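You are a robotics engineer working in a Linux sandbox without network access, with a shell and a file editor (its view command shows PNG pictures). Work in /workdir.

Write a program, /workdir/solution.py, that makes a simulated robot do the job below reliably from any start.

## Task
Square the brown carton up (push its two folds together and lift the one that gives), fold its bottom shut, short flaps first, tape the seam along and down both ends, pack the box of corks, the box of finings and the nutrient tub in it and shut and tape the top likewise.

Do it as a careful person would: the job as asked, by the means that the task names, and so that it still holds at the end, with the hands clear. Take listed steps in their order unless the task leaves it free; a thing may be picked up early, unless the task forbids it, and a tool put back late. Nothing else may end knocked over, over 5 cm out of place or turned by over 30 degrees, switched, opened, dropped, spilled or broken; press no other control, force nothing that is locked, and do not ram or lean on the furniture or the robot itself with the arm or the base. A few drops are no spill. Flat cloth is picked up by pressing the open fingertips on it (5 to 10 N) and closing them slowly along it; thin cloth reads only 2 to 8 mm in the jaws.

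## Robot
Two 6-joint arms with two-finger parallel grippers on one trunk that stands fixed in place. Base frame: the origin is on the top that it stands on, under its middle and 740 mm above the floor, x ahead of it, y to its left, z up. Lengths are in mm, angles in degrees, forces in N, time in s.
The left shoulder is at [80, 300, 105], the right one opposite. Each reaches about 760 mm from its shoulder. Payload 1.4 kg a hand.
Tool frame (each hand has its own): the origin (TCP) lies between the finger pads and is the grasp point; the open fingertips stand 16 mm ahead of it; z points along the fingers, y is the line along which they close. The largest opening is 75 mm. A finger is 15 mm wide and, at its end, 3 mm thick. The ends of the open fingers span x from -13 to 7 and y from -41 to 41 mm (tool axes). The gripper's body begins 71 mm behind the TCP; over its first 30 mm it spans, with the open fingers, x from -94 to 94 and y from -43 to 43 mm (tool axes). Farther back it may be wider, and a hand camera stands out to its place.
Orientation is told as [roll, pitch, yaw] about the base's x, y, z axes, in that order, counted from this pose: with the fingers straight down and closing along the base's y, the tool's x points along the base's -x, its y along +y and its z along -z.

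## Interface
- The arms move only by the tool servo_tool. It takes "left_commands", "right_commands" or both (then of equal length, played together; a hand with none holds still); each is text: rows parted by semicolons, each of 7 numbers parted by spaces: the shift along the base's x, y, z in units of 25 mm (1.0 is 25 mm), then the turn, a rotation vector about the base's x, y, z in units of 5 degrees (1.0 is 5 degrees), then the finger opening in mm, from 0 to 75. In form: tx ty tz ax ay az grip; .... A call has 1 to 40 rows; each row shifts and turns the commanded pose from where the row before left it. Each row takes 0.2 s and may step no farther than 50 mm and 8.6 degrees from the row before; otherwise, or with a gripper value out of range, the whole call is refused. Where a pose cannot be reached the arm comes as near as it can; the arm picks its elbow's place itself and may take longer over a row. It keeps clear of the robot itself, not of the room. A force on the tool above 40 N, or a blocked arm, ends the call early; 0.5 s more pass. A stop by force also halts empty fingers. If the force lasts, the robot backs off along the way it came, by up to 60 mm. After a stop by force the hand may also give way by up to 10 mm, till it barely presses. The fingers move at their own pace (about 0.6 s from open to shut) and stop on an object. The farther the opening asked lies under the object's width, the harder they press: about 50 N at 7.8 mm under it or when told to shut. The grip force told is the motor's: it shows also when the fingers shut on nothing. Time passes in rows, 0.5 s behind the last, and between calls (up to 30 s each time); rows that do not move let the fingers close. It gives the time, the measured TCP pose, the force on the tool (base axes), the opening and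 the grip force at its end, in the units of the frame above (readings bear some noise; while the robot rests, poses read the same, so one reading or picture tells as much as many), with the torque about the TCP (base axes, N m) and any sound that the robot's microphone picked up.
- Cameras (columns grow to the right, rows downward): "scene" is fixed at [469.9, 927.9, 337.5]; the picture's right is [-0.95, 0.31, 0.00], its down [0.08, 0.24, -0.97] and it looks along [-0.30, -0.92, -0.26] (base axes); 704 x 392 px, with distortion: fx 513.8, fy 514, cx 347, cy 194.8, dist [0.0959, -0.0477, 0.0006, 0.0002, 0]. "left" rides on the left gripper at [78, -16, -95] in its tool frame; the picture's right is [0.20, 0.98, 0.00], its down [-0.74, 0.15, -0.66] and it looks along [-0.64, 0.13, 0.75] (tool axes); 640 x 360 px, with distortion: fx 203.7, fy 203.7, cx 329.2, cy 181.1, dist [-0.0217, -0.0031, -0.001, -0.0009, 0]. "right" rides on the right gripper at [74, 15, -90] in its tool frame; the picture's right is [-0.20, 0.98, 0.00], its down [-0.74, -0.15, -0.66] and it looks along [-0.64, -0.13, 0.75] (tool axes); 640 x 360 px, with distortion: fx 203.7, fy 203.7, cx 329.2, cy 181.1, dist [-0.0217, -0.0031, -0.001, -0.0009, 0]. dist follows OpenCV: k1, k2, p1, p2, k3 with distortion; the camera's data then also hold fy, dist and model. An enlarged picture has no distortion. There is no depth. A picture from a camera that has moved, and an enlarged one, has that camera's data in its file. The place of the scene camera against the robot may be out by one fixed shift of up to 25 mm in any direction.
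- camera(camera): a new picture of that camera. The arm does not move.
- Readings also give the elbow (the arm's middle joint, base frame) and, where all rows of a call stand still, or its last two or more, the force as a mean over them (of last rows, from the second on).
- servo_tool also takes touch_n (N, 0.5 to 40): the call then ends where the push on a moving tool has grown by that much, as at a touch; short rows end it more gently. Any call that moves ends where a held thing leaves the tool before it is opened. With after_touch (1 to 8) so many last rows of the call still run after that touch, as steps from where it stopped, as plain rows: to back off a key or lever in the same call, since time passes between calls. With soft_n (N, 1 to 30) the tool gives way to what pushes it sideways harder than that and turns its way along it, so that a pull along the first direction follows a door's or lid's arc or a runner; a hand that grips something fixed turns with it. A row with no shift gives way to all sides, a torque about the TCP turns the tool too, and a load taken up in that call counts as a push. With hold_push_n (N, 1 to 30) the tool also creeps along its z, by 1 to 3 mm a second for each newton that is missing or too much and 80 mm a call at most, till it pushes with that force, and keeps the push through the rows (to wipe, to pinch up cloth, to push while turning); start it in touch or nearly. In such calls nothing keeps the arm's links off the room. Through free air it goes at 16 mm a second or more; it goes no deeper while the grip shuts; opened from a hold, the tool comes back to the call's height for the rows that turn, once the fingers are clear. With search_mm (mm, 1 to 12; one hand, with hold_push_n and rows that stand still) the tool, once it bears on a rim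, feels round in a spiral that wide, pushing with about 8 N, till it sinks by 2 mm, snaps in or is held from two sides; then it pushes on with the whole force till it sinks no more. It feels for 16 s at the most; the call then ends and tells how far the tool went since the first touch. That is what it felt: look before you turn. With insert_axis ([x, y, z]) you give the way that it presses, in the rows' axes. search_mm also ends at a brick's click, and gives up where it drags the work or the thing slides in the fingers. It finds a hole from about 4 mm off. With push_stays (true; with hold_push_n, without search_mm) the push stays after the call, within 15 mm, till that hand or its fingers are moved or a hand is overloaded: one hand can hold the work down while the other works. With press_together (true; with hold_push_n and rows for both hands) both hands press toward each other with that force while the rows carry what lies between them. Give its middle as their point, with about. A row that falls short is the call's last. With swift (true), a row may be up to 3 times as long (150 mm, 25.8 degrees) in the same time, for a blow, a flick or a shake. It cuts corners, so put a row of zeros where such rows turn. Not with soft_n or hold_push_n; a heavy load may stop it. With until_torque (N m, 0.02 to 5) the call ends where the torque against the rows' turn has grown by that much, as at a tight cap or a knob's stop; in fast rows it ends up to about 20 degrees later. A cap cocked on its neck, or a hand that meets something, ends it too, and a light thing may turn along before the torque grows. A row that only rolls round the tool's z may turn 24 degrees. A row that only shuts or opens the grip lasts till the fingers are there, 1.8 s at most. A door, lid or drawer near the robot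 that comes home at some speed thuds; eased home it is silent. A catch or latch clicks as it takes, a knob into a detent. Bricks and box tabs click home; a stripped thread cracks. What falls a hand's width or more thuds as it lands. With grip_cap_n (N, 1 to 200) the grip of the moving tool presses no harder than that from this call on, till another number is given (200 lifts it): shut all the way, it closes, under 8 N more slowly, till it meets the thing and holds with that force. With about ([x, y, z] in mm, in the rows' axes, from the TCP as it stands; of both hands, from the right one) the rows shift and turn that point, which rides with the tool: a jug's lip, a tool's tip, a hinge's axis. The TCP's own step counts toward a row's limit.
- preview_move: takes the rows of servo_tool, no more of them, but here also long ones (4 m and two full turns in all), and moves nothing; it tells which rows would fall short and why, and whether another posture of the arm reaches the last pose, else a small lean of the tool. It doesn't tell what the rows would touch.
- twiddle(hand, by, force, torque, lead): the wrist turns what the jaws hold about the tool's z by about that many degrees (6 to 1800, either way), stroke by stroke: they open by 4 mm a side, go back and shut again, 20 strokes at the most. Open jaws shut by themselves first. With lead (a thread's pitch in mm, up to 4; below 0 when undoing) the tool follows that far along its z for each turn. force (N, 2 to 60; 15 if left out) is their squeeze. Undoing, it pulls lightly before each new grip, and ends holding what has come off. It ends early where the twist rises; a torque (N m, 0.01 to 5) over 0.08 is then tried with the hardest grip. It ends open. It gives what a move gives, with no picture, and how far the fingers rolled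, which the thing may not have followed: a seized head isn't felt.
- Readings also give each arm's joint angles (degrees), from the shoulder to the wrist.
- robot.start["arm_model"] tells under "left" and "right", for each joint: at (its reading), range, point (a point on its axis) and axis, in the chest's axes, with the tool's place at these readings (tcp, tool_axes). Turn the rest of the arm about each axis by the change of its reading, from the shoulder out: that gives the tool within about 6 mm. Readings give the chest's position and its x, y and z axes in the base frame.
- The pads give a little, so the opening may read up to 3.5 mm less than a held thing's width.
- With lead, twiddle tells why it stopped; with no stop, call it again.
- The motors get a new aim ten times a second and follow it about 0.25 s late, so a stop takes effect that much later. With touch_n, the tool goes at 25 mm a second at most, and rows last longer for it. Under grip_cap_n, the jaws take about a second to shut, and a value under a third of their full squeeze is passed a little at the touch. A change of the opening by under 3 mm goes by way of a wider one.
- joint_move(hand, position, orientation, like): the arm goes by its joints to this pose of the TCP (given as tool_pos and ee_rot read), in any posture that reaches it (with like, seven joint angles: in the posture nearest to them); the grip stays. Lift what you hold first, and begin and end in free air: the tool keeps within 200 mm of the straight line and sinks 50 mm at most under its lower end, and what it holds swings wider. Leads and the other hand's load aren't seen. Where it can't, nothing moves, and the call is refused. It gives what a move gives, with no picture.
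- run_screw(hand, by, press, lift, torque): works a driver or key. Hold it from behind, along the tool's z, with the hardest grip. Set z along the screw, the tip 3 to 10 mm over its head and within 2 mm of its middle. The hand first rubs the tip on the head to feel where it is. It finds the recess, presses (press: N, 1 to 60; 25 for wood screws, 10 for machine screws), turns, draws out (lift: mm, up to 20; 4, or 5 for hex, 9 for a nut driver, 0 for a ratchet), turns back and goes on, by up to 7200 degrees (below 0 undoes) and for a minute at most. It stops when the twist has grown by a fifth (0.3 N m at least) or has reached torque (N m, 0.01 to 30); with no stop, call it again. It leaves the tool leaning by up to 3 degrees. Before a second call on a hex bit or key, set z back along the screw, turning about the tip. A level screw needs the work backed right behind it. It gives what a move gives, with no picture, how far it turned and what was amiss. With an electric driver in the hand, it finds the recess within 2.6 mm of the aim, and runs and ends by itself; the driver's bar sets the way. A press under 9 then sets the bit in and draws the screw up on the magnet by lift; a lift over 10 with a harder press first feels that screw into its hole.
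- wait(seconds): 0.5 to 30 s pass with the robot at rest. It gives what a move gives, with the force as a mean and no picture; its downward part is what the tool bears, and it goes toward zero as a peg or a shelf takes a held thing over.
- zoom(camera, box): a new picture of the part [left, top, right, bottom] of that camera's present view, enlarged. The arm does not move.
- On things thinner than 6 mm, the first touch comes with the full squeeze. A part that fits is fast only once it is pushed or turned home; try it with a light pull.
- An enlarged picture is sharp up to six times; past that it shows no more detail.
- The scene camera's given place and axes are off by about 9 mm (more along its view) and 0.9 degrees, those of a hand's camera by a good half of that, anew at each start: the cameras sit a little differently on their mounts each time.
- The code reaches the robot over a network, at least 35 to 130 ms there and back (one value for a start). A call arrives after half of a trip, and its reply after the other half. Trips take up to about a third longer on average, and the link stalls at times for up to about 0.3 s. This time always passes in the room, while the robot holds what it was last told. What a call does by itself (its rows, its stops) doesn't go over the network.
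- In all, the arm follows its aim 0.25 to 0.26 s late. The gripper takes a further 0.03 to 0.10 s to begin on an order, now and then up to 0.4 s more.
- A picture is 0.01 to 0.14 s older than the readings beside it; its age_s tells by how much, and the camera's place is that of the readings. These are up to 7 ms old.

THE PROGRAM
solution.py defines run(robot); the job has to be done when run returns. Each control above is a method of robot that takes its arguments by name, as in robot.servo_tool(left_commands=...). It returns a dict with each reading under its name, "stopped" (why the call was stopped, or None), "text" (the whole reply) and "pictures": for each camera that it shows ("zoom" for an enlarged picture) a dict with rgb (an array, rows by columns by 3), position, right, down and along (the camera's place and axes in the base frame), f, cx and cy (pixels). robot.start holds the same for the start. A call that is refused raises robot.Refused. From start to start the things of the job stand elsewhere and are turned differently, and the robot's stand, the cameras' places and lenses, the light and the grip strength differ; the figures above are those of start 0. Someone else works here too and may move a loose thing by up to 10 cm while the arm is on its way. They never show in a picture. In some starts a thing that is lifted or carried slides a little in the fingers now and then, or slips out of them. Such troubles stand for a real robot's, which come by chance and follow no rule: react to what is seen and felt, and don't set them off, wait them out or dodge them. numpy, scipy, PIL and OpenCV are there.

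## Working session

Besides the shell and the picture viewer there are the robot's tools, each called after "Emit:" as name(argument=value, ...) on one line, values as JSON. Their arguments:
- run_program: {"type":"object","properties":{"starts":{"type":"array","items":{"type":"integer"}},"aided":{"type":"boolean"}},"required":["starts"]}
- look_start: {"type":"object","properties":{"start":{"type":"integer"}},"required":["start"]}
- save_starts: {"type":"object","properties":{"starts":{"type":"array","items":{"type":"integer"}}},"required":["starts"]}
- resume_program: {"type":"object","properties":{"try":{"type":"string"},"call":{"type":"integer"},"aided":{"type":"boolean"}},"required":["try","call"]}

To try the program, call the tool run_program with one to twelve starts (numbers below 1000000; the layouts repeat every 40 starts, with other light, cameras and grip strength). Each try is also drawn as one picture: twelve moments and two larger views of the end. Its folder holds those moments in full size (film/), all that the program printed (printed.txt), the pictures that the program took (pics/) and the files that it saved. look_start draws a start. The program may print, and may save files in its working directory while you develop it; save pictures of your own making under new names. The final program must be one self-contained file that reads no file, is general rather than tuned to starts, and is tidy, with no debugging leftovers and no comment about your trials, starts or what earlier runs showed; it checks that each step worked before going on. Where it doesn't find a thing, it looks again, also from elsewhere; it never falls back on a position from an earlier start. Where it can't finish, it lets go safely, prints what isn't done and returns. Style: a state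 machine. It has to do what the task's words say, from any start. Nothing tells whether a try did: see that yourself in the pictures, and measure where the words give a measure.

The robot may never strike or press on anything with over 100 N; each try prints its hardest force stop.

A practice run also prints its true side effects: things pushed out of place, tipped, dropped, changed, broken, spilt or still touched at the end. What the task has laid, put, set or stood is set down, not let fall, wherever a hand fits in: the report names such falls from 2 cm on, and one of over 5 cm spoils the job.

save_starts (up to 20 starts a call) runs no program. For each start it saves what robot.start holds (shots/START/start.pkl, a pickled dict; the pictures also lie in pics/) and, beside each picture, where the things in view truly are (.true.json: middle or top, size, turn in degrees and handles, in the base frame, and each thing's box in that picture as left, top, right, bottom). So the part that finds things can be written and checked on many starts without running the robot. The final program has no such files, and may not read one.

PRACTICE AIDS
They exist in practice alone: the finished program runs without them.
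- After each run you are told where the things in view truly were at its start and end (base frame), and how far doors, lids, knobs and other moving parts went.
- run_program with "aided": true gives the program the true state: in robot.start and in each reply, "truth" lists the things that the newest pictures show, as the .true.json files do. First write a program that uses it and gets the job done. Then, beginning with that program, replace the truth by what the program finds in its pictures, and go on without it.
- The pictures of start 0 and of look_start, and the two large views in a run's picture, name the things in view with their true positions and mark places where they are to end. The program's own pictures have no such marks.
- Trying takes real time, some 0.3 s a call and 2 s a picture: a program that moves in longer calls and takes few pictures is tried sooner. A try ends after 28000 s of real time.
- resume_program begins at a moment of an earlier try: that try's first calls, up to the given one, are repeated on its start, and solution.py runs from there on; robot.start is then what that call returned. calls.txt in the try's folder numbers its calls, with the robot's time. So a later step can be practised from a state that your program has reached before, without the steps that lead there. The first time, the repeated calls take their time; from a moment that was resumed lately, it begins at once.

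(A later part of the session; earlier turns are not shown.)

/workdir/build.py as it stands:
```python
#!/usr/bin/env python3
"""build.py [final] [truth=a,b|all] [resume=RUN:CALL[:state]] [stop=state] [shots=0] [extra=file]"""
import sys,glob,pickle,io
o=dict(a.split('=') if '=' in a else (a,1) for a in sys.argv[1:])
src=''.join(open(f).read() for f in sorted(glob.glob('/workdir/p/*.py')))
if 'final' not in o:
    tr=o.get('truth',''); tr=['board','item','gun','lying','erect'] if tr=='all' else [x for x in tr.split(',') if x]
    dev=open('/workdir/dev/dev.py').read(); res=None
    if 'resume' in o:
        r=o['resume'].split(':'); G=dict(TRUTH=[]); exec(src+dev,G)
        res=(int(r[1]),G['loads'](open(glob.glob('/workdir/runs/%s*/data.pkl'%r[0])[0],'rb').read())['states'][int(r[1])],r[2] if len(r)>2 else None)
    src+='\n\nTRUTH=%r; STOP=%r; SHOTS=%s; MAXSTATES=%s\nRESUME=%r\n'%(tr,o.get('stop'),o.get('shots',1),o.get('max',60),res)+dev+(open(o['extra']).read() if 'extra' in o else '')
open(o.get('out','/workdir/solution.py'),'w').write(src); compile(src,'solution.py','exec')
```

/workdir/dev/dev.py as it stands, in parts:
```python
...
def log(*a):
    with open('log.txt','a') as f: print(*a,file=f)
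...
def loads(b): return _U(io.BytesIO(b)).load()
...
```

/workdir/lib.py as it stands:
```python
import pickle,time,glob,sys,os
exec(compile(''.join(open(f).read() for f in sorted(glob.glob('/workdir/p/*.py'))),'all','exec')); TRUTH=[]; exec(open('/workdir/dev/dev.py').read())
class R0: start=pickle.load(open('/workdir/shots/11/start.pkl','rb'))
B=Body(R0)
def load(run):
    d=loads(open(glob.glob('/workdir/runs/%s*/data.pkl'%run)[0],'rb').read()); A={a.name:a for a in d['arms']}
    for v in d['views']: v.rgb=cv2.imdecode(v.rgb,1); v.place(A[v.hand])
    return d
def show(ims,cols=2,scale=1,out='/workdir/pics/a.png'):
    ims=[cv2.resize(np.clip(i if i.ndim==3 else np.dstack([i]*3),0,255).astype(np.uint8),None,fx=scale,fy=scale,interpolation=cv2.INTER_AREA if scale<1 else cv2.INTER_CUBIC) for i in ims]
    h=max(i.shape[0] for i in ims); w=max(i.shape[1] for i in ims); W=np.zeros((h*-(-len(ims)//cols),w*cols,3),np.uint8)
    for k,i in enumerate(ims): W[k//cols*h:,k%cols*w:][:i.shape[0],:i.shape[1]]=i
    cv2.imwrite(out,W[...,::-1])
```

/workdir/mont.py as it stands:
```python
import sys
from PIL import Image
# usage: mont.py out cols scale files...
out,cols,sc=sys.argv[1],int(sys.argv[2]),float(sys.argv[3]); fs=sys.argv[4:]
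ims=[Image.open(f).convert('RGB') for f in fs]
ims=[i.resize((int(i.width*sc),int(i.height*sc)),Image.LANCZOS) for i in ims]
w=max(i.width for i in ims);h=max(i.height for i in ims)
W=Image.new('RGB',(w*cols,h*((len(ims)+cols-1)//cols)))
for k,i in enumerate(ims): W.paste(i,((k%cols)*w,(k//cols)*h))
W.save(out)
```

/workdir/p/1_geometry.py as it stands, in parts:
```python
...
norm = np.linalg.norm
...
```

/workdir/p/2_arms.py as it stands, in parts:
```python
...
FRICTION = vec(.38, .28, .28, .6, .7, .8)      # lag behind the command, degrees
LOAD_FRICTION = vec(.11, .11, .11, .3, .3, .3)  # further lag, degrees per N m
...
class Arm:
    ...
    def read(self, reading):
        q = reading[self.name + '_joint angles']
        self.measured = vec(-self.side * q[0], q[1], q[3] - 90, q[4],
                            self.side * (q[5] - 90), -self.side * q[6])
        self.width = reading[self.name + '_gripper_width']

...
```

Emit:
run_program(starts=[1,3,7,34], aided=true)

```text
start 1: the program ran to its end; ended at 498 s after 281 calls; force stops 0; side effects: parcel corks broken; parcel back bottom is still touched; parcel front bottom is still touched; parcel gun is still touched; picture: runs/052_start1/film.png
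truly, at the start (base frame, mm): brown carton middle [297.0, 96.0, 14.0], turned 96.0 degrees; box of corks middle [273.0, -126.0, 37.0], turned 155.0 degrees; brown carton inside top [341.0, 101.0, 91.0], turned 96.0 degrees; box of finings middle [447.0, -68.0, 40.0], turned 170.0 degrees; nutrient tub middle [385.0, -186.0, 44.0], turned -158.0 degrees; brown carton back bottom flap middle [370.0, 254.0, 23.0], turned to 0.0 degrees (shut 90.0, open 0.0); brown carton right bottom flap middle [362.0, 289.0, 16.0], turned to -0.0 degrees (shut 90.0, open 0.0); brown carton right wall middle [278.0, 280.0, 16.0], turned to 2.0 degrees (shut 90.0, open 0.0); brown carton back wall middle [281.0, 245.0, 23.0], turned to 178.0 degrees (shut 90.0, open 0.0); packing board middle [303.0, 201.0, 6.0], turned 90.0 degrees; brown carton front bottom flap middle [385.0, 105.0, 14.0], turned to 0.0 degrees (shut 90.0, open 0.0); brown carton right top flap middle [193.0, 271.0, 16.0], turned to -0.0 degrees (shut 90.0, open 0.0); brown carton back top flap middle [193.0, 236.0, 23.0], turned to 0.0 degrees (shut 90.0, open 0.0); brown carton left bottom flap middle [385.0, 70.0, 20.0], turned to 0.0 degrees (shut 90.0, open 0.0); red tape gun middle [300.0, 514.0, 41.0], turned -175.0 degrees; brown carton left wall middle [301.0, 61.0, 20.0], turned to 2.0 degrees (shut 90.0, open 0.0)
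truly, at the end (base frame, mm): brown carton middle [325.0, 122.0, 138.0], turned -167.0 degrees; box of corks middle [222.0, -322.0, 25.0], turned -180.0 degrees; brown carton inside top [342.0, 47.0, 183.0], turned -167.0 degrees; brown carton left bottom flap middle [412.0, 64.0, 185.0], turned to 90.0 degrees (shut 90.0, open 0.0); brown carton back bottom flap middle [348.0, 8.0, 190.0], turned to 89.1 degrees (shut 90.0, open 0.0); brown carton front bottom flap middle [333.0, 84.0, 189.0], turned to 90.3 degrees (shut 90.0, open 0.0); red tape gun middle [240.0, 11.0, 310.0], turned 174.0 degrees; brown carton left wall middle [449.0, 72.0, 138.0], turned to 88.4 degrees (shut 90.0, open 0.0); brown carton back wall middle [357.0, -29.0, 138.0], turned to 91.6 degrees (shut 90.0, open 0.0); brown carton right bottom flap middle [269.0, 28.0, 185.0], turned to 90.0 degrees (shut 90.0, open 0.0); brown carton right wall middle [232.0, 20.0, 138.0], turned to 88.4 degrees (shut 90.0, open 0.0); brown carton left top flap middle [449.0, 72.0, 54.0], turned to 0.0 degrees (shut 90.0, open 0.0); brown carton back top flap middle [357.0, -29.0, 50.0], turned to 0.2 degrees (shut 90.0, open 0.0); brown carton front top flap middle [325.0, 121.0, 50.0], turned to 0.9 degrees (shut 90.0, open 0.0); brown carton right top flap middle [232.0, 20.0, 54.0], turned to 0.0 degrees (shut 90.0, open 0.0); packing board middle [303.0, 201.0, 6.0], turned 90.0 degrees
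truly, parts that move: brown carton back bottom flap turns from 90 (shut) to 0 (open) degrees: 0 at the start, -1.7 to 90.3 on the way, 89.1 at the end; brown carton right bottom flap turns from 90 (shut) to 0 (open) degrees: -0 at the start, -0 to 147.2 on the way, 90 at the end; brown carton right wall turns from 90 (shut) to 0 (open) degrees: 2 at the start, 2 to 135 on the way, 88.4 at the end; brown carton back wall turns from 90 (shut) to 0 (open) degrees: 178 at the start, 45 to 178 on the way, 91.6 at the end; brown carton front bottom flap turns from 90 (shut) to 0 (open) degrees: 0 at the start, 0 to 90.3 on the way, 90.3 at the end; brown carton right top flap turns from 90 (shut) to 0 (open) degrees: -0 at the start, -0 to -0 on the way, 0 at the end; brown carton back top flap turns from 90 (shut) to 0 (open) degrees: 0 at the start, -0.5 to 1.1 on the way, 0.2 at the end; brown carton left bottom flap turns from 90 (shut) to 0 (open) degrees: 0 at the start, 0 to 148.4 on the way, 90 at the end
FAILED in tape the roller of the tape gun is stuck

start 3: the program ran to its end; ended at 500 s after 278 calls; force stops 0; side effects: parcel back bottom is still touched; parcel front bottom is still touched; parcel gun is still touched; picture: runs/052_start3/film.png
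truly, at the start (base frame, mm): brown carton middle [282.0, -45.0, 14.0], turned 93.0 degrees; box of corks middle [243.0, -228.0, 37.0], turned 163.0 degrees; brown carton inside top [327.0, -43.0, 91.0], turned 93.0 degrees; box of finings middle [372.0, -369.0, 40.0], turned 73.0 degrees; nutrient tub middle [288.0, -348.0, 44.0], turned 116.0 degrees; red tape gun middle [321.0, 313.0, 41.0], turned -174.0 degrees; brown carton right bottom flap middle [358.0, 144.0, 16.0], turned to -0.0 degrees (shut 90.0, open 0.0); brown carton back bottom flap middle [363.0, 109.0, 23.0], turned to 0.0 degrees (shut 90.0, open 0.0); brown carton right wall middle [273.0, 140.0, 16.0], turned to 2.0 degrees (shut 90.0, open 0.0); brown carton back wall middle [275.0, 105.0, 23.0], turned to 178.0 degrees (shut 90.0, open 0.0); brown carton left bottom flap middle [369.0, -76.0, 20.0], turned to 0.0 degrees (shut 90.0, open 0.0); brown carton left wall middle [284.0, -80.0, 20.0], turned to 2.0 degrees (shut 90.0, open 0.0); brown carton front bottom flap middle [371.0, -41.0, 14.0], turned to 0.0 degrees (shut 90.0, open 0.0); brown carton back top flap middle [186.0, 101.0, 23.0], turned to 0.0 degrees (shut 90.0, open 0.0); brown carton left top flap middle [199.0, -84.0, 20.0], turned to 0.0 degrees (shut 90.0, open 0.0); packing board middle [328.0, 0.0, 6.0], turned 91.0 degrees
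truly, at the end (base frame, mm): brown carton middle [324.0, 125.0, 138.0], turned -167.0 degrees; box of corks middle [377.0, -464.0, 25.0], turned -179.0 degrees; brown carton inside top [341.0, 50.0, 183.0], turned -167.0 degrees; box of finings middle [372.0, -369.0, 40.0], turned 73.0 degrees; nutrient tub middle [289.0, -348.0, 44.0], turned 116.0 degrees; brown carton left bottom flap middle [414.0, 65.0, 185.0], turned to 90.0 degrees (shut 90.0, open 0.0); brown carton back bottom flap middle [352.0, 13.0, 190.0], turned to 88.3 degrees (shut 90.0, open 0.0); brown carton front bottom flap middle [332.0, 87.0, 189.0], turned to 90.3 degrees (shut 90.0, open 0.0); red tape gun middle [243.0, 15.0, 303.0], turned -178.0 degrees; brown carton back wall middle [360.0, -25.0, 138.0], turned to 88.9 degrees (shut 90.0, open 0.0); brown carton left wall middle [451.0, 74.0, 138.0], turned to 91.1 degrees (shut 90.0, open 0.0); brown carton right bottom flap middle [270.0, 35.0, 185.0], turned to 90.0 degrees (shut 90.0, open 0.0); brown carton right wall middle [233.0, 26.0, 138.0], turned to 91.1 degrees (shut 90.0, open 0.0); brown carton back top flap middle [360.0, -24.0, 50.0], turned to 0.3 degrees (shut 90.0, open 0.0); brown carton front top flap middle [324.0, 124.0, 50.0], turned to 0.9 degrees (shut 90.0, open 0.0); packing board middle [329.0, 0.0, 6.0], turned 91.0 degrees
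truly, parts that move: brown carton right bottom flap turns from 90 (shut) to 0 (open) degrees: -0 at the start, -0 to 144.6 on the way, 90 at the end; brown carton back bottom flap turns from 90 (shut) to 0 (open) degrees: 0 at the start, -1.3 to 90.3 on the way, 88.3 at the end; brown carton right wall turns from 90 (shut) to 0 (open) degrees: 2 at the start, 2 to 91.1 on the way, 91.1 at the end; brown carton back wall turns from 90 (shut) to 0 (open) degrees: 178 at the start, 45 to 178 on the way, 88.9 at the end; brown carton left bottom flap turns from 90 (shut) to 0 (open) degrees: 0 at the start, 0 to 148.6 on the way, 90 at the end; brown carton left wall turns from 90 (shut) to 0 (open) degrees: 2 at the start, 2 to 135 on the way, 91.1 at the end; brown carton front bottom flap turns from 90 (shut) to 0 (open) degrees: 0 at the start, 0 to 90.3 on the way, 90.3 at the end; brown carton back top flap turns from 90 (shut) to 0 (open) degrees: 0 at the start, -0.2 to 1.9 on the way, 0.3 at the end
FAILED in tape the roller of the tape gun is stuck

start 7: the program ran to its end; ended at 134 s after 108 calls; force stops 0; side effects: parcel corks broken; parcel corks is still touched; picture: runs/052_start7/film.png
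truly, at the start (base frame, mm): brown carton middle [361.0, 81.0, 14.0], turned 163.0 degrees; box of corks middle [289.0, -248.0, 37.0], turned 57.0 degrees; brown carton inside top [375.0, 123.0, 91.0], turned 163.0 degrees; nutrient tub middle [290.0, -102.0, 44.0], turned 178.0 degrees; brown carton front bottom flap middle [388.0, 165.0, 14.0], turned to 0.0 degrees (shut 90.0, open 0.0); brown carton left bottom flap middle [420.0, 151.0, 20.0], turned to 0.0 degrees (shut 90.0, open 0.0); red tape gun middle [342.0, 453.0, 41.0], turned -178.0 degrees; brown carton back bottom flap middle [245.0, 211.0, 23.0], turned to 0.0 degrees (shut 90.0, open 0.0); packing board middle [331.0, 140.0, 6.0], turned 87.0 degrees; brown carton right bottom flap middle [210.0, 217.0, 16.0], turned to -0.0 degrees (shut 90.0, open 0.0); brown carton left wall middle [395.0, 70.0, 20.0], turned to 2.0 degrees (shut 90.0, open 0.0); brown carton back wall middle [218.0, 126.0, 23.0], turned to 178.0 degrees (shut 90.0, open 0.0); brown carton left top flap middle [369.0, -11.0, 20.0], turned to 0.0 degrees (shut 90.0, open 0.0); brown carton front top flap middle [335.0, -4.0, 14.0], turned to 0.0 degrees (shut 90.0, open 0.0); brown carton back top flap middle [192.0, 41.0, 23.0], turned to 0.0 degrees (shut 90.0, open 0.0)
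truly, at the end (base frame, mm): brown carton middle [361.0, 81.0, 14.0], turned 163.0 degrees; box of corks middle [222.0, -325.0, 40.0], turned 0.0 degrees; brown carton inside top [375.0, 123.0, 91.0], turned 163.0 degrees; box of finings middle [119.0, -147.0, 34.0], turned 145.0 degrees; nutrient tub middle [290.0, -102.0, 44.0], turned 178.0 degrees; red tape gun middle [342.0, 453.0, 41.0], turned -178.0 degrees; brown carton front top flap middle [335.0, -4.0, 14.0], turned to 0.0 degrees (shut 90.0, open 0.0); brown carton left top flap middle [369.0, -11.0, 20.0], turned to 0.0 degrees (shut 90.0, open 0.0); brown carton back bottom flap middle [245.0, 211.0, 23.0], turned to 0.0 degrees (shut 90.0, open 0.0); brown carton right bottom flap middle [210.0, 217.0, 16.0], turned to -0.0 degrees (shut 90.0, open 0.0); brown carton back top flap middle [192.0, 41.0, 23.0], turned to 0.0 degrees (shut 90.0, open 0.0); pink straining cloth middle [399.0, 829.0, 13.0], its own corners [[316.0, 948.0, 1.0], [301.0, 729.0, 2.0], [470.0, 703.0, 2.0], [475.0, 937.0, 1.0]], 37% lying open; brown carton front bottom flap middle [388.0, 165.0, 14.0], turned to 0.0 degrees (shut 90.0, open 0.0); hopper middle [200.0, -220.0, -339.0], turned 90.0 degrees; packing board middle [331.0, 140.0, 6.0], turned 87.0 degrees; brown carton left bottom flap middle [420.0, 151.0, 20.0], turned to 0.0 degrees (shut 90.0, open 0.0)
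truly, parts that move: brown carton front bottom flap turns from 90 (shut) to 0 (open) degrees: 0 at the start, 0 to 0 on the way, 0 at the end; brown carton left bottom flap turns from 90 (shut) to 0 (open) degrees: 0 at the start, 0 to 0 on the way, 0 at the end; brown carton back bottom flap turns from 90 (shut) to 0 (open) degrees: 0 at the start, 0 to 0 on the way, 0 at the end; brown carton right bottom flap turns from 90 (shut) to 0 (open) degrees: -0 at the start, -0 to -0 on the way, -0 at the end; brown carton left wall turns from 90 (shut) to 0 (open) degrees: 2 at the start, 2 to 2 on the way, 2 at the end; brown carton back wall turns from 90 (shut) to 0 (open) degrees: 178 at the start, 178 to 178 on the way, 178 at the end; brown carton left top flap turns from 90 (shut) to 0 (open) degrees: 0 at the start, 0 to 0 on the way, 0 at the end; brown carton front top flap turns from 90 (shut) to 0 (open) degrees: 0 at the start, 0 to 0 on the way, 0 at the end
FAILED in make_room a move ended early (out of reach)

start 34: the program ran to its end; ended at 568 s after 305 calls; force stops 0; side effects: parcel corks broken; parcel back bottom is still touched; parcel front bottom is still touched; parcel gun is still touched; picture: runs/052_start34/film.png
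truly, at the start (base frame, mm): brown carton middle [358.0, 85.0, 14.0], turned 90.0 degrees; box of corks middle [225.0, -70.0, 37.0], turned -8.0 degrees; brown carton inside top [402.0, 85.0, 91.0], turned 90.0 degrees; box of finings middle [288.0, -183.0, 40.0], turned 44.0 degrees; nutrient tub middle [448.0, -125.0, 44.0], turned -95.0 degrees; brown carton back wall middle [359.0, 235.0, 23.0], turned to 178.0 degrees (shut 90.0, open 0.0); brown carton back bottom flap middle [448.0, 234.0, 23.0], turned to 0.0 degrees (shut 90.0, open 0.0); brown carton back top flap middle [270.0, 236.0, 23.0], turned to 0.0 degrees (shut 90.0, open 0.0); packing board middle [295.0, 195.0, 6.0], turned 89.0 degrees; brown carton front bottom flap middle [447.0, 85.0, 14.0], turned to 0.0 degrees (shut 90.0, open 0.0); red tape gun middle [298.0, 508.0, 41.0], turned -176.0 degrees; brown carton left wall middle [358.0, 50.0, 20.0], turned to 2.0 degrees (shut 90.0, open 0.0); brown carton left bottom flap middle [443.0, 49.0, 20.0], turned to 0.0 degrees (shut 90.0, open 0.0); brown carton left top flap middle [273.0, 51.0, 20.0], turned to 0.0 degrees (shut 90.0, open 0.0)
truly, at the end (base frame, mm): brown carton middle [330.0, 118.0, 138.0], turned -166.0 degrees; box of corks middle [221.0, -321.0, 25.0], turned -1.0 degrees; brown carton inside top [348.0, 44.0, 183.0], turned -166.0 degrees; box of finings middle [325.0, -325.0, 28.0], turned 0.0 degrees; nutrient tub middle [407.0, -321.0, 32.0], turned -88.0 degrees; brown carton left bottom flap middle [417.0, 62.0, 185.0], turned to 90.0 degrees (shut 90.0, open 0.0); brown carton back bottom flap middle [353.0, 5.0, 190.0], turned to 88.5 degrees (shut 90.0, open 0.0); brown carton front bottom flap middle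 [339.0, 81.0, 189.0], turned to 90.3 degrees (shut 90.0, open 0.0); red tape gun middle [249.0, 19.0, 311.0], turned 176.0 degrees; brown carton left wall middle [455.0, 70.0, 138.0], turned to 88.0 degrees (shut 90.0, open 0.0); brown carton back wall middle [362.0, -32.0, 138.0], turned to 92.0 degrees (shut 90.0, open 0.0); brown carton right bottom flap middle [275.0, 24.0, 185.0], turned to 90.1 degrees (shut 90.0, open 0.0); brown carton left top flap middle [454.0, 70.0, 54.0], turned to 0.3 degrees (shut 90.0, open 0.0); brown carton right wall middle [237.0, 16.0, 138.0], turned to 88.0 degrees (shut 90.0, open 0.0); brown carton back top flap middle [362.0, -32.0, 50.0], turned to 0.4 degrees (shut 90.0, open 0.0); brown carton right top flap middle [237.0, 16.0, 54.0], turned to 0.0 degrees (shut 90.0, open 0.0)
truly, parts that move: brown carton back wall turns from 90 (shut) to 0 (open) degrees: 178 at the start, 45 to 178 on the way, 92 at the end; brown carton back bottom flap turns from 90 (shut) to 0 (open) degrees: 0 at the start, -1.7 to 90.3 on the way, 88.5 at the end; brown carton back top flap turns from 90 (shut) to 0 (open) degrees: 0 at the start, -0.5 to 1.3 on the way, 0.4 at the end; brown carton front bottom flap turns from 90 (shut) to 0 (open) degrees: 0 at the start, -1 to 90.3 on the way, 90.3 at the end; brown carton left wall turns from 90 (shut) to 0 (open) degrees: 2 at the start, 2 to 135 on the way, 88 at the end; brown carton left bottom flap turns from 90 (shut) to 0 (open) degrees: 0 at the start, 0 to 148.3 on the way, 90 at the end; brown carton left top flap turns from 90 (shut) to 0 (open) degrees: 0 at the start, 0 to 0.4 on the way, 0.3 at the end; brown carton front top flap turns from 90 (shut) to 0 (open) degrees: 0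 at the start, -0.2 to 1.6 on the way, 1.6 at the end
FAILED in tape the roller of the tape gun is stuck
```

```bash
cd /workdir
sed -n '/make_room/,$p' runs/052_start1/log.txt | cut -c1-190 | grep -v inspect | sed 's/ r([^)]*)//g'
```

```text
== 99 make_room t=111 real 184
  100 pick:835 R(273 -127 114) e(0 -1 -1) w75.0 | lw=2 C(297 96 14) y5  
  103 pick:844 R(273 -125 45) e(0 1 0) w68.0 | lw=2 C(297 96 14) y5  
  104 pick:846 R(274 -126 44) e(1 0 -1) w46.6 | lw=2 C(297 96 14) y5  
  105 pick:853 R(276 -125 129) e(3 1 -1) w42.6 | lw=2 C(297 96 14) y5 crack 
  106 make_room:896 R(226 -321 115) e(1 1 -2) w42.6 | lw=2 C(297 96 14) y6  
  107 make_room:897 R(221 -323 36) e(-3 -1 3) w42.8 | lw=2 C(297 96 14) y6  
  108 make_room:898 R(221 -323 36) e(-4 -1 4) w58.6 | lw=2 C(297 96 14) y6  
  109 make_room:900 R(228 -323 103) e(4 -1 0) w58.6 | lw=2 C(297 96 14) y6  
== 109 make_room t=136 real 219
  110 pick:835 R(448 -67 120) e(-2 1 -1) w74.7 | lw=2 C(297 96 14) y5  
  113 pick:844 R(449 -68 51) e(0 1 0) w55.6 | lw=2 C(297 96 14) y5  
  114 pick:846 R(450 -67 51) e(1 1 0) w35.7 | lw=2 C(297 96 14) y5  
  115 pick:853 R(449 -68 130) e(-1 0 -6) w35.4 | lw=2 C(297 96 14) y5  
  116 make_room:896 R(331 -321 122) e(-1 1 -1) w35.4 | lw=2 C(297 96 14) y5  
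  117 make_room:897 R(328 -322 40) e(-4 0 2) w35.4 | lw=2 C(297 96 14) y5  
  118 make_room:898 R(328 -322 41) e(-4 0 3) w51.4 | lw=2 C(297 96 14) y5  
  119 make_room:900 R(335 -322 109) e(3 0 1) w51.4 | lw=2 C(297 96 14) y5  
== 119 make_room t=157 real 250
  120 pick:835 R(390 -185 129) e(4 1 0) w75.0 | lw=2 C(297 96 14) y5  
  123 pick:844 R(385 -186 58) e(0 0 -1) w70.0 | lw=2 C(297 96 14) y5  
  124 pick:846 R(386 -186 58) e(1 0 -1) w49.4 | lw=2 C(297 96 14) y5  
  125 pick:853 R(387 -185 144) e(1 0 0) w49.0 | lw=2 C(297 96 14) y5  
  126 make_room:896 R(417 -331 130) e(0 -9 -1) w49.0 | lw=2 C(297 96 14) y5  
  127 make_room:897 R(413 -331 45) e(-2 -9 -1) w49.0 | lw=2 C(297 96 14) y5  
  128 make_room:898 R(415 -331 44) e(0 -9 -2) w65.0 | lw=2 C(297 96 14) y5  
  129 make_room:900 R(417 -330 117) e(2 -8 1) w65.0 | lw=2 C(297 96 14) y5  
== 129 make_room t=173 real 274
== 130 check_lying t=173 real 275
== 140 drag t=191 real 299
  141 drag:975 L(310 311 73) e(-2 -3 -1) w0.0 | lw=2 C(297 96 14) y5  
  142 drag:975 R(266 24 73) e(0 -3 -1) w0.0 | lw=2 C(297 96 14) y5  
  143 drag:976 L(309 313 27) e(-3 -1 3) w0.0 F(0 0 -6) R(264 23 25) e(-2 -4 1) w0.0 F(0 0 -6) | lw=2 C(297 96 14) y5  
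  144 drag:978 L(277 194 27) e(-4 10 3) w0.0 F(-1 -2 -6) R(335 -95 25) e(8 7 1) w0.0 F(1 -2 -6) | lw=2 C(339 -6 14) y25  
  145 drag:980 L(280 185 27) e(-4 13 3) w0.0 F(-1 -2 -6) R(330 -105 25) e(13 10 1) w0.0 F(1 -2 -6) | lw=2 C(337 -16 14) y24  
  146 drag:982 L(285 186 96) e(6 1 2) w0.0 R(332 -103 95) e(1 2 1) w0.0 | lw=2 C(337 -16 14) y24  
== 147 check_lying t=208 real 327
== 157 square_up t=226 real 350
  158 square_up:998 R(389 -136 61) e(-1 1 -3) w0.0 | lw=2 C(337 -16 14) y24  
  159 square_up:999 L(219 240 64) e(-2 -1 0) w60.0 | lw=2 C(337 -16 14) y24  
  160 square_up:1000 L(214 242 19) e(-7 1 1) w60.1 R(385 -134 15) e(-3 -1 2) w0.0 | lw=2 C(337 -16 14) y24  
  161 square_up:1003 L(229 226 21) e(4 -7 5) w60.0 F(1 -3 0) R(383 -124 16) e(-1 0 2) w0.0 F(-1 2 -3) | lw=2 C(337 -18 14) y23  
  162 square_up:1003 L(230 224 20) e(6 -9 4) w60.0 F(4 -9 0) R(382 -122 16) e(-3 2 3) w0.0 F(-4 8 -3) | lw=2 C(337 -18 14) y23  
  163 square_up:1003 L(231 222 22) e(6 -11 4) w60.0 F(7 -16 0) R(381 -121 17) e(-3 3 4) w0.0 F(-6 14 -3) | lw=2 C(337 -19 14) y23  
  164 square_up:1003 L(232 221 28) e(7 -12 7) w60.0 F(9 -21 0) R(380 -119 17) e(-4 5 3) w0.0 F(-8 19 -3) | lw=4 C(337 -19 14) y23  
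  165 square_up:1003 L(233 220 35) e(8 -12 7) w60.0 F(10 -23 0) R(380 -119 18) e(-4 5 4) w0.0 F(-9 21 -3) | lw=7 C(337 -19 14) y23  
  166 square_up:1003 L(235 219 49) e(9 -11 9) w60.0 F(10 -22 0) R(380 -119 17) e(-5 5 4) w0.0 F(-9 20 -3) | lw=12 C(337 -19 14) y23  
  167 square_up:1003 L(236 215 66) e(8 -11 12) w60.0 F(7 -16 0) R(381 -120 17) e(-4 4 3) w0.0 F(-7 15 -3) | lw=20 C(337 -18 14) y23  
  168 square_up:1003 L(239 208 87) e(8 -10 10) w60.0 F(5 -10 0) R(382 -122 16) e(-3 2 3) w0.0 F(-4 9 -3) | lw=29 C(337 -18 14) y24  
  169 square_up:1003 L(249 186 120) e(6 -8 9) w60.0 F(2 -5 0) R(383 -122 16) e(-2 2 3) w0.0 F(-2 5 -3) | lw=44 C(337 -18 14) y24  
  170 square_up:1004 L(328 3 126) e(0 -2 12) w60.0 F(1 -3 0) R(383 -124 16) e(-1 1 2) w0.0 F(-1 2 -3) | lw=135 C(333 -12 19) y24  
  172 square_up:1006 L(266 145 143) e(1 0 0) w60.0 R(397 -151 51) e(0 -1 -2) w0.0 | lw=89 C(333 -12 14) y24  
== 173 check_lying t=266 real 407
== 183 stand_up t=286 real 433
  184 stand_up:1019 R(307 -298 213) e(0 2 3) w75.0 | lw=89 C(333 -12 14) y24  
  185 stand_up:1020 L(456 78 166) e(-1 -1 -2) w43.9 | lw=89 C(333 -12 14) y24  
  186 stand_up:1021 L(423 51 168) e(1 -1 0) w43.9 | lw=89 C(333 -12 14) y24  
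  187 stand_up:1022 L(423 51 168) e(0 -1 0) w2.5 | lw=89 C(334 -12 14) y24  
  188 stand_up:1030 L(242 -9 252) e(-3 -1 -3) w2.5 | bb=-1 lw=89 C(316 -12 142) y-75  
  189 stand_up:1032 L(245 -8 246) e(0 0 -1) w2.5 | lw=89 C(322 -11 139) y-74  
  190 stand_up:1033 L(247 -9 247) e(1 -1 0) w43.9 | lw=89 C(322 -11 139) y-74  
  191 stand_up:1034 L(243 19 299) e(5 0 6) w43.9 | lw=89 C(322 -11 139) y-74  
== 192 check_bottom t=308 real 461
   erect 322 -11 189 -75.0 z138 a89 {'right': -0.8, 'near': -0.0, 'far': 0.0, 'left': 0.0}
== 202 fold_bottom_shorts t=332 real 490
  203 fold_bottom_shorts:1056 L(283 126 251) e(-1 -1 -2) w0.0 | lw=89 C(322 -11 139) y-75  
  204 fold_bottom_shorts:1056 R(359 -151 249) e(1 -3 -4) w0.0 | lw=89 C(322 -11 139) y-75  
  205 fold_bottom_shorts:1057 L(307 66 153) e(12 -21 12) w0.0 R(347 -90 148) e(0 18 6) w0.0 | ft=2 lb=148 lw=88 rb=141 C(325 -10 138) y-75  
  207 fold_bottom_shorts:1061 L(285 136 260) e(3 0 -1) w0.0 R(359 -160 260) e(-1 -2 -1) w0.0 | lb=89 lw=88 rb=88 C(325 -11 139) y-75  
== 208 check_bottom t=355 real 521
   erect 325 -11 189 -75.2 z138 a88 {'right': -0.7, 'far': 89.4, 'near': 88.1, 'left': 0.0}
== 218 turn_lengthwise t=379 real 549
  219 turn_lengthwise:1067 R(306 -298 210) e(-1 2 0) w74.8 | lb=89 lw=88 rb=88 C(324 -11 139) y-75  
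  220 turn_lengthwise:1068 L(391 46 291) e(2 0 -3) w49.8 | lb=89 lw=88 rb=88 C(325 -11 139) y-75  
  221 turn_lengthwise:1069 L(399 17 239) e(2 -1 -4) w49.8 | lb=89 lw=88 rb=88 C(325 -11 139) y-75  
  222 turn_lengthwise:1070 L(399 17 239) e(3 -1 -4) w2.5 | lb=89 lw=88 rb=88 C(325 -11 139) y-75  
  223 turn_lengthwise:1072 L(310 119 242) e(0 -5 -3) w2.5 | lb=89 lw=87 rb=88 C(327 46 139) y9  
  224 turn_lengthwise:1074 L(310 120 242) e(1 -4 -3) w39.6 | lb=89 lw=87 rb=88 C(327 46 139) y9  
  225 turn_lengthwise:1075 L(291 114 284) e(1 -7 -6) w39.6 | lb=89 lw=87 rb=88 C(327 46 139) y9  
== 226 check_bottom t=398 real 577
   erect 327 46 189 9.9 z138 a87 {'left': 0.0, 'near': 88.1, 'right': -0.7, 'far': 89.2}
== 236 fold_bottom_longs t=417 real 602
  237 fold_bottom_longs:1110 L(338 159 253) e(2 0 -1) w0.0 | lb=89 lw=87 rb=88 C(327 46 139) y9  
  238 fold_bottom_longs:1110 R(375 -60 251) e(-1 -3 -4) w59.8 | lb=89 lw=87 rb=88 C(327 46 139) y9  
  239 fold_bottom_longs:1111 L(351 66 194) e(-1 -2 -5) w0.0 F(0 0 -9) R(361 36 194) e(0 1 -4) w59.8 F(0 0 -9) | bb=90 fb=90 lb=90 lw=87 rb=90 C(329 44 138) y10  
  241 fold_bottom_longs:1113 L(333 95 194) e(0 0 -4) w0.0 F(0 0 -9) R(361 37 195) e(0 2 -4) w59.8 F(0 0 -9) | bb=90 fb=90 lb=90 lw=87 rb=90 C(329 44 138) y10  
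  242 straddle:1094 L(332 95 193) e(0 0 -5) w0.0 F(0 0 -9) R(388 51 194) e(-2 -3 -5) w74.8 F(0 0 -13) | bb=88 fb=90 ft=2 lb=90 lw=87 rb=90 C(329 47 138) y10  
  243 straddle:1097 L(320 179 239) e(5 1 -1) w0.0 R(387 52 193) e(-2 -3 -6) w74.8 F(0 0 -13) | bb=88 fb=90 ft=2 lb=90 lw=87 rb=90 C(329 47 138) y10  
== 244 tape t=444 real 642
   erect 329 47 189 10.9 z138 a87 {'far': 90.0, 'right': 88.5, 'left': 90.3, 'near': 90.0}
  251 fetch_gun:910 L(342 532 131) e(2 -3 -1) w75.0 R(386 53 194) e(-3 -1 -5) w74.8 F(0 0 -13) | bb=88 fb=90 ft=2 lb=90 lw=87 rb=90 C(328 47 138) y10  
  254 fetch_gun:918 L(340 535 20) e(-1 1 -2) w55.9 R(386 53 194) e(-3 -1 -5) w74.8 F(0 0 -13) | bb=88 fb=90 ft=2 lb=90 lw=87 rb=90 C(328 47 138) y10  
  255 fetch_gun:919 L(340 536 19) e(0 1 -3) w21.8 R(386 53 194) e(-3 -1 -5) w74.8 F(0 0 -13) | bb=88 fb=90 ft=2 lb=90 lw=87 rb=90 C(328 47 138) y10  
  256 fetch_gun:927 L(158 561 139) e(4 5 -3) w21.8 R(386 53 194) e(-3 -1 -5) w74.8 F(0 0 -13) | bb=88 fb=90 ft=2 lb=90 lw=87 rb=90 C(328 47 138) y11  
  257 tape:1127 L(185 20 227) e(3 1 -5) w21.8 R(386 54 193) e(-3 -1 -5) w74.8 F(0 0 -13) | bb=88 fb=90 ft=1 lb=90 lw=87 rb=90 C(328 48 138) y11  
  258 tape:1128 L(190 21 133) e(1 0 -4) w21.8 R(386 54 193) e(-3 -1 -5) w74.8 F(0 0 -13) | bb=88 fb=90 ft=1 lb=90 lw=87 rb=90 C(328 48 138) y11  
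  259 tape:1129 L(197 21 126) e(4 0 0) w21.8 R(386 54 193) e(-3 -1 -5) w74.8 F(0 0 -13) | bb=88 fb=90 ft=1 lb=90 lw=87 rb=90 C(328 48 138) y11  
  260 tape:1129 L(195 20 127) e(5 -1 1) w21.8 R(386 54 193) e(-3 -1 -5) w74.8 F(0 0 -13) | bb=88 fb=90 ft=1 lb=90 lw=87 rb=90 C(328 48 138) y11  
  262 tape:1131 L(205 24 124) e(2 0 -2) w21.8 R(386 54 193) e(-3 -1 -5) w74.8 F(0 0 -13) | bb=88 fb=90 ft=1 lb=90 lw=87 rb=90 C(328 48 138) y11  
  263 tape:1132 L(211 23 129) e(2 -1 2) w21.8 F(3 1 0) R(386 54 193) e(-3 -1 -5) w74.8 F(0 0 -13) | bb=88 fb=90 ft=1 lb=90 lw=87 rb=90 C(328 48 138) y11  
  264 tape:1134 L(226 22 134) e(17 -4 9) w21.8 F(6 1 0) R(385 54 193) e(-4 -1 -5) w74.8 F(0 0 -13) | bb=89 fb=90 ft=1 lb=90 lw=88 rb=90 C(338 47 138) y13  
  265 tape:1134 L(227 24 139) e(19 -4 7) w21.8 F(6 1 0) R(385 54 193) e(-4 -1 -5) w74.8 F(0 0 -13) | bb=89 fb=90 ft=1 lb=90 lw=88 rb=90 C(339 47 138) y13  
  266 tape:1134 L(227 29 145) e(19 -1 1) w21.8 F(6 1 0) R(385 54 193) e(-4 -1 -5) w74.8 F(0 0 -13) | bb=89 fb=90 ft=1 lb=90 lw=88 rb=90 C(339 47 138) y13 rip 
  267 tape:1134 L(227 30 160) e(19 1 2) w21.8 F(6 1 0) R(385 54 193) e(-4 -1 -5) w74.8 F(0 0 -13) | bb=89 fb=90 ft=1 lb=90 lw=88 rb=90 C(340 47 138) y13  
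  268 tape:1134 L(228 27 174) e(20 -1 2) w21.8 F(6 1 0) R(385 54 193) e(-4 -1 -5) w74.8 F(0 0 -13) | bb=89 fb=90 ft=1 lb=90 lw=88 rb=90 C(340 47 138) y13 rip 
  269 tape:1135 L(225 26 181) e(17 -2 5) w21.8 F(2 0 0) R(385 55 194) e(-4 0 -5) w74.8 F(0 0 -13) | bb=89 fb=90 ft=1 lb=90 lw=88 rb=90 C(340 47 138) y13  
  270 tape:1136 L(225 32 182) e(3 1 -1) w21.8 F(1 0 0) R(385 55 194) e(-4 0 -5) w74.8 F(0 0 -13) | bb=89 fb=90 ft=1 lb=90 lw=88 rb=90 C(340 47 138) y13  
  271 tape:1137 L(226 29 201) e(2 0 1) w21.8 R(385 55 194) e(-4 0 -5) w74.8 F(0 0 -13) | bb=89 fb=90 ft=1 lb=90 lw=88 rb=90 C(340 47 138) y13  
  272 tape:1138 L(234 31 201) e(2 2 -2) w21.8 R(385 55 194) e(-4 0 -5) w74.8 F(0 0 -13) | bb=89 fb=90 ft=1 lb=90 lw=88 rb=90 C(340 47 138) y13  
  273 tape:1139 L(229 27 206) e(3 0 1) w21.8 R(385 55 194) e(-4 0 -5) w74.8 F(0 0 -13) | bb=89 fb=90 ft=1 lb=90 lw=88 rb=90 C(340 47 138) y13  
  274 tape:1140 L(225 31 190) e(-2 3 -7) w21.8 F(0 0 -3) R(385 55 194) e(-4 0 -5) w74.8 F(0 0 -13) | bb=89 fb=90 ft=1 lb=90 lw=88 rb=90 C(340 47 138) y13  
  275 tape:1141 L(221 37 173) e(-13 11 -25) w21.8 F(0 0 -7) R(385 55 194) e(-4 0 -5) w74.8 F(0 0 -13) | bb=89 fb=90 ft=1 lb=90 lw=88 rb=90 C(340 47 138) y13  
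  276 tape:1141 L(221 36 165) e(-20 14 -32) w21.8 F(0 0 -7) R(385 55 194) e(-4 0 -5) w74.8 F(0 0 -13) | bb=89 fb=90 ft=1 lb=90 lw=88 rb=90 C(340 47 138) y13  
  277 tape:1141 L(221 34 161) e(-27 17 -36) w21.8 F(0 0 -7) R(385 55 194) e(-4 0 -5) w74.8 F(0 0 -13) | bb=89 fb=90 ft=1 lb=90 lw=88 rb=90 C(340 47 138) y13  
  278 tape:1141 L(222 32 161) e(-34 19 -37) w21.8 F(0 0 -7) R(385 55 194) e(-4 0 -5) w74.8 F(0 0 -13) | bb=89 fb=90 ft=1 lb=90 lw=88 rb=90 C(340 47 138) y13  
  279 tape:1141 L(223 31 161) e(-39 20 -37) w21.8 F(0 0 -7) R(385 55 194) e(-4 0 -5) w74.8 F(0 0 -13) | bb=89 fb=90 lb=90 lw=88 rb=90 C(340 47 138) y13  
  280 tape:1141 L(222 29 160) e(-40 20 -37) w21.8 F(0 0 -7) R(385 55 194) e(-4 0 -5) w74.8 F(0 0 -13) | bb=89 fb=90 lb=90 lw=88 rb=90 C(341 46 138) y13  
TROUBLE! the roller of the tape gun is stuck
```

```bash
cd /workdir && tail -12 runs/052_start7/log.txt | cut -c1-300; for s in 3 34; do tail -16 runs/052_start$s/log.txt | cut -c1-190| sed 's/ R(.*|//'; done; python3 mont.py pics/a.png 3 0.8 $(for s in 1 3 34 7; do ls runs/052_start$s/z*.jpg | tail -1; done)
```

```text
  91 survey:784 R(285 -169 287) e(-2 0 0) r(1 0 -1) w75.0 | lw=2 C(361 81 14) y72  
  94 survey:784 R(351 -61 189) e(-3 1 -7) r(0 1 0) w75.0 | lw=2 C(361 81 14) y72  
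  97 survey:784 R(315 -233 258) e(-1 -2 1) r(0 0 0) w75.0 | lw=2 C(361 81 14) y72  
== 99 make_room t=114 real 179
  100 pick:835 R(291 -250 114) e(2 -2 -1) r(-1 0 1) w75.0 | lw=2 C(361 81 14) y72  
  103 pick:844 R(288 -248 44) e(-1 0 -1) r(0 0 -1) w68.0 | lw=2 C(361 81 14) y72  
  104 pick:846 R(288 -248 43) e(-1 0 -2) r(0 0 -1) w46.5 | lw=2 C(361 81 14) y72  
  105 pick:853 R(291 -247 128) e(2 1 -2) r(0 -1 -1) w39.6 | lw=2 C(361 81 14) y72 crack 
  106 make_room:896 R(216 -322 116) e(-4 0 -1) r(0 1 1) w39.6 | C(361 81 14) y72  
   >> right hand out of reach, approached as far as the arm can: row 8 (row 8: the arm would meet the robot's body; short by 6.0 mm and 0.0 degrees)
  107 make_room:897 R(219 -321 48) e(0 0 0) r(0 0 0) w39.6 |   
TROUBLE! a move ended early (out of reach)
  263 tape:1137 L(230 34 201) e(2 -3 3) r(0 -1 0) w21.9 bb=88 fb=90 lb=90 lw=91 rb=90 C(342 51 138) y12  
  264 tape:1138 L(236 36 203) e(1 -2 1) r(0 0 0) w21.9 bb=88 fb=90 lb=90 lw=91 rb=90 C(342 51 138) y12  
  265 tape:1139 L(225 32 206) e(0 -2 4) r(0 0 0) w21.9 bb=88 fb=90 lb=90 lw=91 rb=90 C(342 51 138) y12  
  266 tape:1140 L(219 37 185) e(-9 3 -10) r(1 2 0) w21.9 F(0 0 -3) bb=88 fb=90 lb=90 lw=91 rb=90 C(342 51 138) y12  
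  267 tape:1140 L(222 35 180) e(-11 4 -15) r(2 4 0) w21.9 F(0 0 -3) bb=88 fb=90 lb=90 lw=91 rb=90 C(342 51 138) y12  
  268 tape:1141 L(222 41 165) e(-18 12 -30) r(5 7 0) w21.9 F(0 0 -7) bb=88 fb=90 lb=90 lw=91 rb=90 C(342 51 138) y12  
  269 tape:1141 L(220 40 160) e(-25 16 -35) r(5 8 0) w21.9 F(0 0 -7) bb=88 fb=90 lb=90 lw=91 rb=90 C(342 51 138) y12  
  270 tape:1141 L(220 38 155) e(-32 18 -39) r(6 9 0) w21.9 F(0 0 -7) bb=88 fb=90 lb=90 lw=91 rb=90 C(342 51 138) y12  
  271 tape:1141 L(223 35 157) e(-36 19 -38) r(6 10 -1) w21.9 F(0 0 -7) bb=88 fb=90 lb=90 lw=91 rb=90 C(342 51 138) y12  
  272 tape:1142 L(223 35 156) e(-48 18 -38) r(6 12 -2) w21.9 F(0 0 -8) bb=88 fb=90 lb=90 lw=91 rb=90 C(342 50 138) y12  
  273 tape:1142 L(224 34 157) e(-48 19 -38) r(6 12 -2) w21.9 F(0 0 -8) bb=88 fb=90 lb=90 lw=91 rb=90 C(342 50 138) y12  
  274 tape:1142 L(223 34 157) e(-49 19 -38) r(6 12 -2) w21.9 F(0 0 -8) bb=88 fb=90 lb=90 lw=91 rb=90 C(342 50 138) y12  
  275 tape:1142 L(224 34 156) e(-48 19 -38) r(6 12 -2) w21.9 F(0 0 -8) bb=88 fb=90 lb=90 lw=91 rb=90 C(342 50 138) y12  
  276 tape:1142 L(224 34 156) e(-48 19 -38) r(6 12 -2) w21.9 F(0 0 -8) bb=88 fb=90 lb=90 lw=91 rb=90 C(342 50 138) y12  
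  277 tape:1142 L(224 34 156) e(-48 19 -38) r(6 12 -2) w21.9 F(0 0 -8) bb=88 fb=90 lb=90 lw=91 rb=90 C(342 50 138) y12  
TROUBLE! the roller of the tape gun is stuck
  290 tape:1137 L(232 28 201) e(2 -1 2) r(0 0 0) w21.8 bb=88 fb=90 lb=90 lw=88 rb=90 C(345 44 138) y13  
  291 tape:1137 L(228 28 201) e(1 0 2) r(0 0 0) w21.8 bb=88 fb=90 lb=90 lw=88 rb=90 C(345 44 138) y13  
  292 tape:1138 L(236 30 202) e(0 1 -1) r(0 0 0) w21.8 bb=88 fb=90 lb=90 lw=88 rb=90 C(345 44 138) y13  
  293 tape:1139 L(230 28 204) e(-1 0 1) r(0 0 0) w21.8 bb=88 fb=90 lb=90 lw=88 rb=90 C(345 44 138) y13  
  294 tape:1140 L(227 32 186) e(-7 5 -11) r(2 2 0) w21.8 F(0 0 -3) bb=88 fb=90 lb=90 lw=88 rb=90 C(345 44 138) y13  
  295 tape:1141 L(227 35 172) e(-14 9 -26) r(3 5 0) w21.8 F(0 0 -7) bb=88 fb=90 lb=90 lw=88 rb=90 C(345 44 138) y13  
  296 tape:1141 L(227 33 167) e(-19 11 -31) r(4 6 0) w21.8 F(0 0 -7) bb=88 fb=90 lb=90 lw=88 rb=90 C(345 44 138) y13  
  297 tape:1141 L(227 32 165) e(-25 13 -33) r(4 7 -1) w21.8 F(0 0 -7) bb=88 fb=90 lb=90 lw=88 rb=90 C(345 44 138) y13  
  298 tape:1141 L(228 30 164) e(-29 13 -33) r(4 8 -1) w21.8 F(0 0 -7) bb=88 fb=90 lb=90 lw=88 rb=90 C(345 44 138) y13  
  299 tape:1142 L(229 30 164) e(-45 12 -33) r(4 11 -3) w21.8 F(0 0 -8) bb=88 fb=90 lb=90 lw=88 rb=90 C(345 44 138) y13  
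  300 tape:1142 L(229 30 164) e(-47 13 -33) r(4 11 -3) w21.8 F(0 0 -8) bb=88 fb=90 lb=90 lw=88 rb=90 C(345 43 138) y13  
  301 tape:1142 L(229 29 164) e(-47 14 -34) r(5 12 -3) w21.8 F(0 0 -8) bb=88 fb=90 lb=90 lw=88 rb=90 C(346 43 138) y13  
  302 tape:1142 L(229 28 164) e(-47 14 -33) r(5 12 -3) w21.8 F(0 0 -8) bb=88 fb=90 lb=90 lw=88 rb=90 C(346 43 138) y14  
  303 tape:1142 L(229 28 164) e(-47 15 -34) r(5 12 -3) w21.8 F(0 0 -8) bb=88 fb=90 lb=90 lw=88 rb=90 C(346 43 138) y13  
  304 tape:1142 L(229 27 164) e(-48 14 -33) r(5 11 -3) w21.8 F(0 0 -8) bb=88 fb=90 lb=90 lw=88 rb=90 C(346 43 138) y13  
TROUBLE! the roller of the tape gun is stuck
```

View /workdir/pics/a.png

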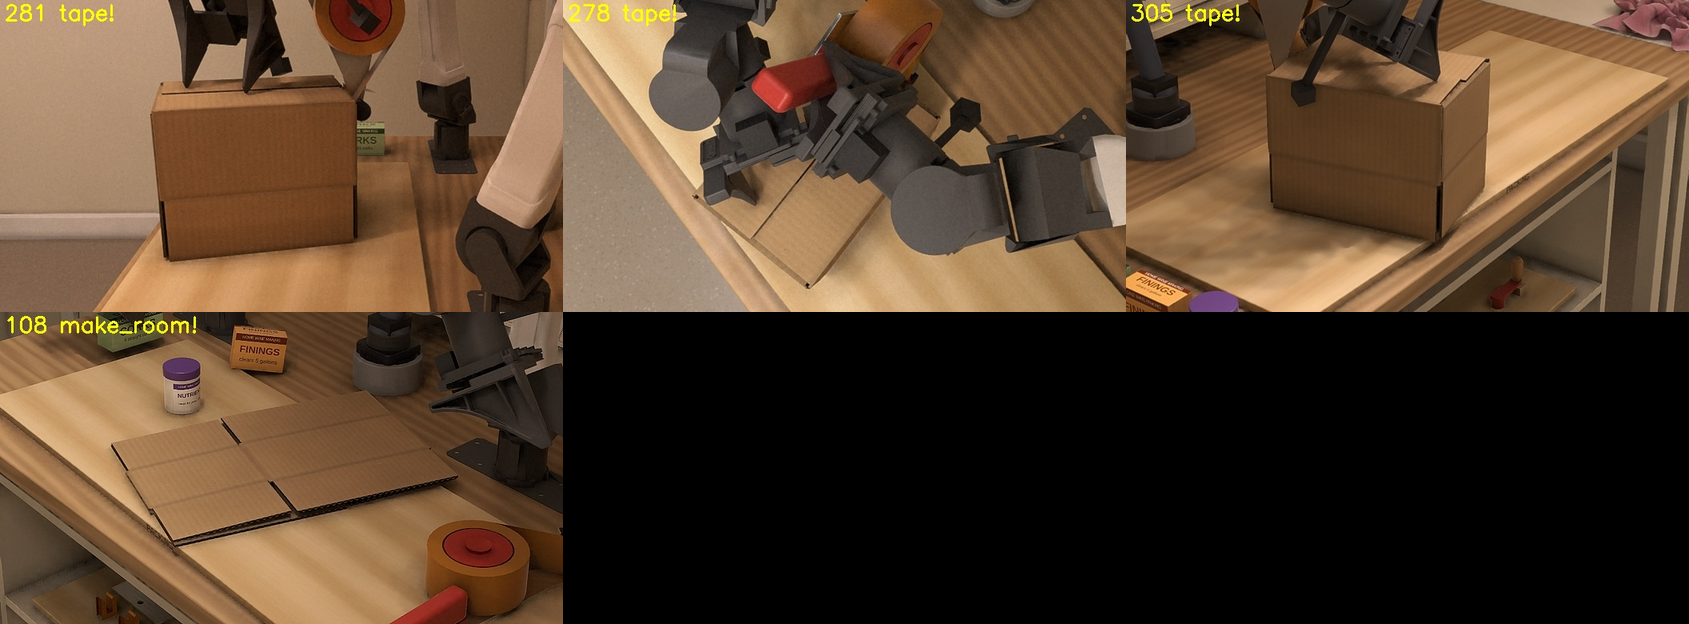

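```bash
cd /workdir && cat > t.py <<'E'
exec(open('lib.py').read())
np.set_printoptions(precision=2)
for s in (1,3,7,34):
    d=loads(open('runs/052_start%d/data.pkl'%s,'rb').read())
    for h in ('left','right'):
        T=[t for t in d['track'] if t[1]==h and not norm(t[5]) and not t[6] and t[0].split(':')[0] in ('survey','inspect')]
        q,m,dr,aim,tq=[np.array([t[k] for t in T]) for k in (2,3,4,7,8)]; o=[]
        for j in range(6):
            X=np.c_[dr[:,j]*(FRICTION[j]+LOAD_FRICTION[j]*abs(tq[:,j])),np.ones(len(q))]; y=(aim-m)[:,j]; c=np.linalg.lstsq(X,y,rcond=None)[0]; o.append('%.2f %+.2f (%.2f>%.2f)'%(*c,np.sqrt(((q-m)[:,j]**2).mean()),(y-X@c).std()))
        print(s,h[0],' | '.join(o))
E
python3 t.py
```

```text
1 l 1.00 +0.00 (0.37>0.37) | 0.99 -0.29 (0.46>0.35) | 1.04 -0.07 (0.46>0.43) | 1.14 +0.05 (0.63>0.62) | 1.66 -0.07 (0.68>0.39) | 1.23 -0.06 (0.76>0.73)
1 r 1.29 +0.12 (0.34>0.30) | 0.91 +0.04 (0.37>0.36) | 1.12 -0.35 (0.65>0.63) | 1.01 -0.07 (0.70>0.70) | 1.66 +0.05 (0.66>0.39) | 1.87 +0.20 (0.95>0.63)
3 l 1.12 +0.06 (0.28>0.27) | 0.89 -0.07 (0.34>0.32) | 0.87 -0.08 (0.36>0.32) | 1.28 -0.09 (0.53>0.49) | 1.61 -0.19 (0.69>0.40) | 1.35 +0.05 (0.63>0.57)
3 r 1.08 +0.03 (0.18>0.18) | 0.95 -0.06 (0.20>0.19) | 1.16 -0.38 (0.46>0.43) | 1.00 -0.10 (0.61>0.60) | 1.89 +0.15 (0.83>0.38) | 1.72 +0.14 (0.77>0.47)
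7 l 1.29 -0.14 (0.24>0.19) | 0.79 -0.27 (0.40>0.25) | 1.05 +0.05 (0.34>0.19) | 1.27 -0.21 (0.72>0.65) | 1.72 -0.07 (0.71>0.40) | 1.17 -0.38 (0.71>0.61)
7 r 0.98 -0.11 (0.15>0.11) | 0.83 +0.03 (0.26>0.21) | 1.07 -0.44 (0.39>0.32) | 1.43 +0.29 (0.51>0.32) | 1.85 +0.01 (0.77>0.38) | 1.35 -0.10 (0.53>0.41)
34 l 1.02 +0.03 (0.26>0.26) | 0.80 -0.10 (0.39>0.33) | 1.00 -0.20 (0.34>0.34) | 1.01 +0.01 (0.66>0.66) | 1.62 -0.21 (0.72>0.42) | 1.26 -0.32 (0.79>0.69)
34 r 0.86 +0.22 (0.38>0.31) | 0.76 -0.03 (0.34>0.27) | 1.03 -0.32 (0.36>0.35) | 0.97 -0.18 (0.72>0.69) | 1.59 -0.01 (0.61>0.38) | 1.75 +0.48 (1.00>0.64)
```

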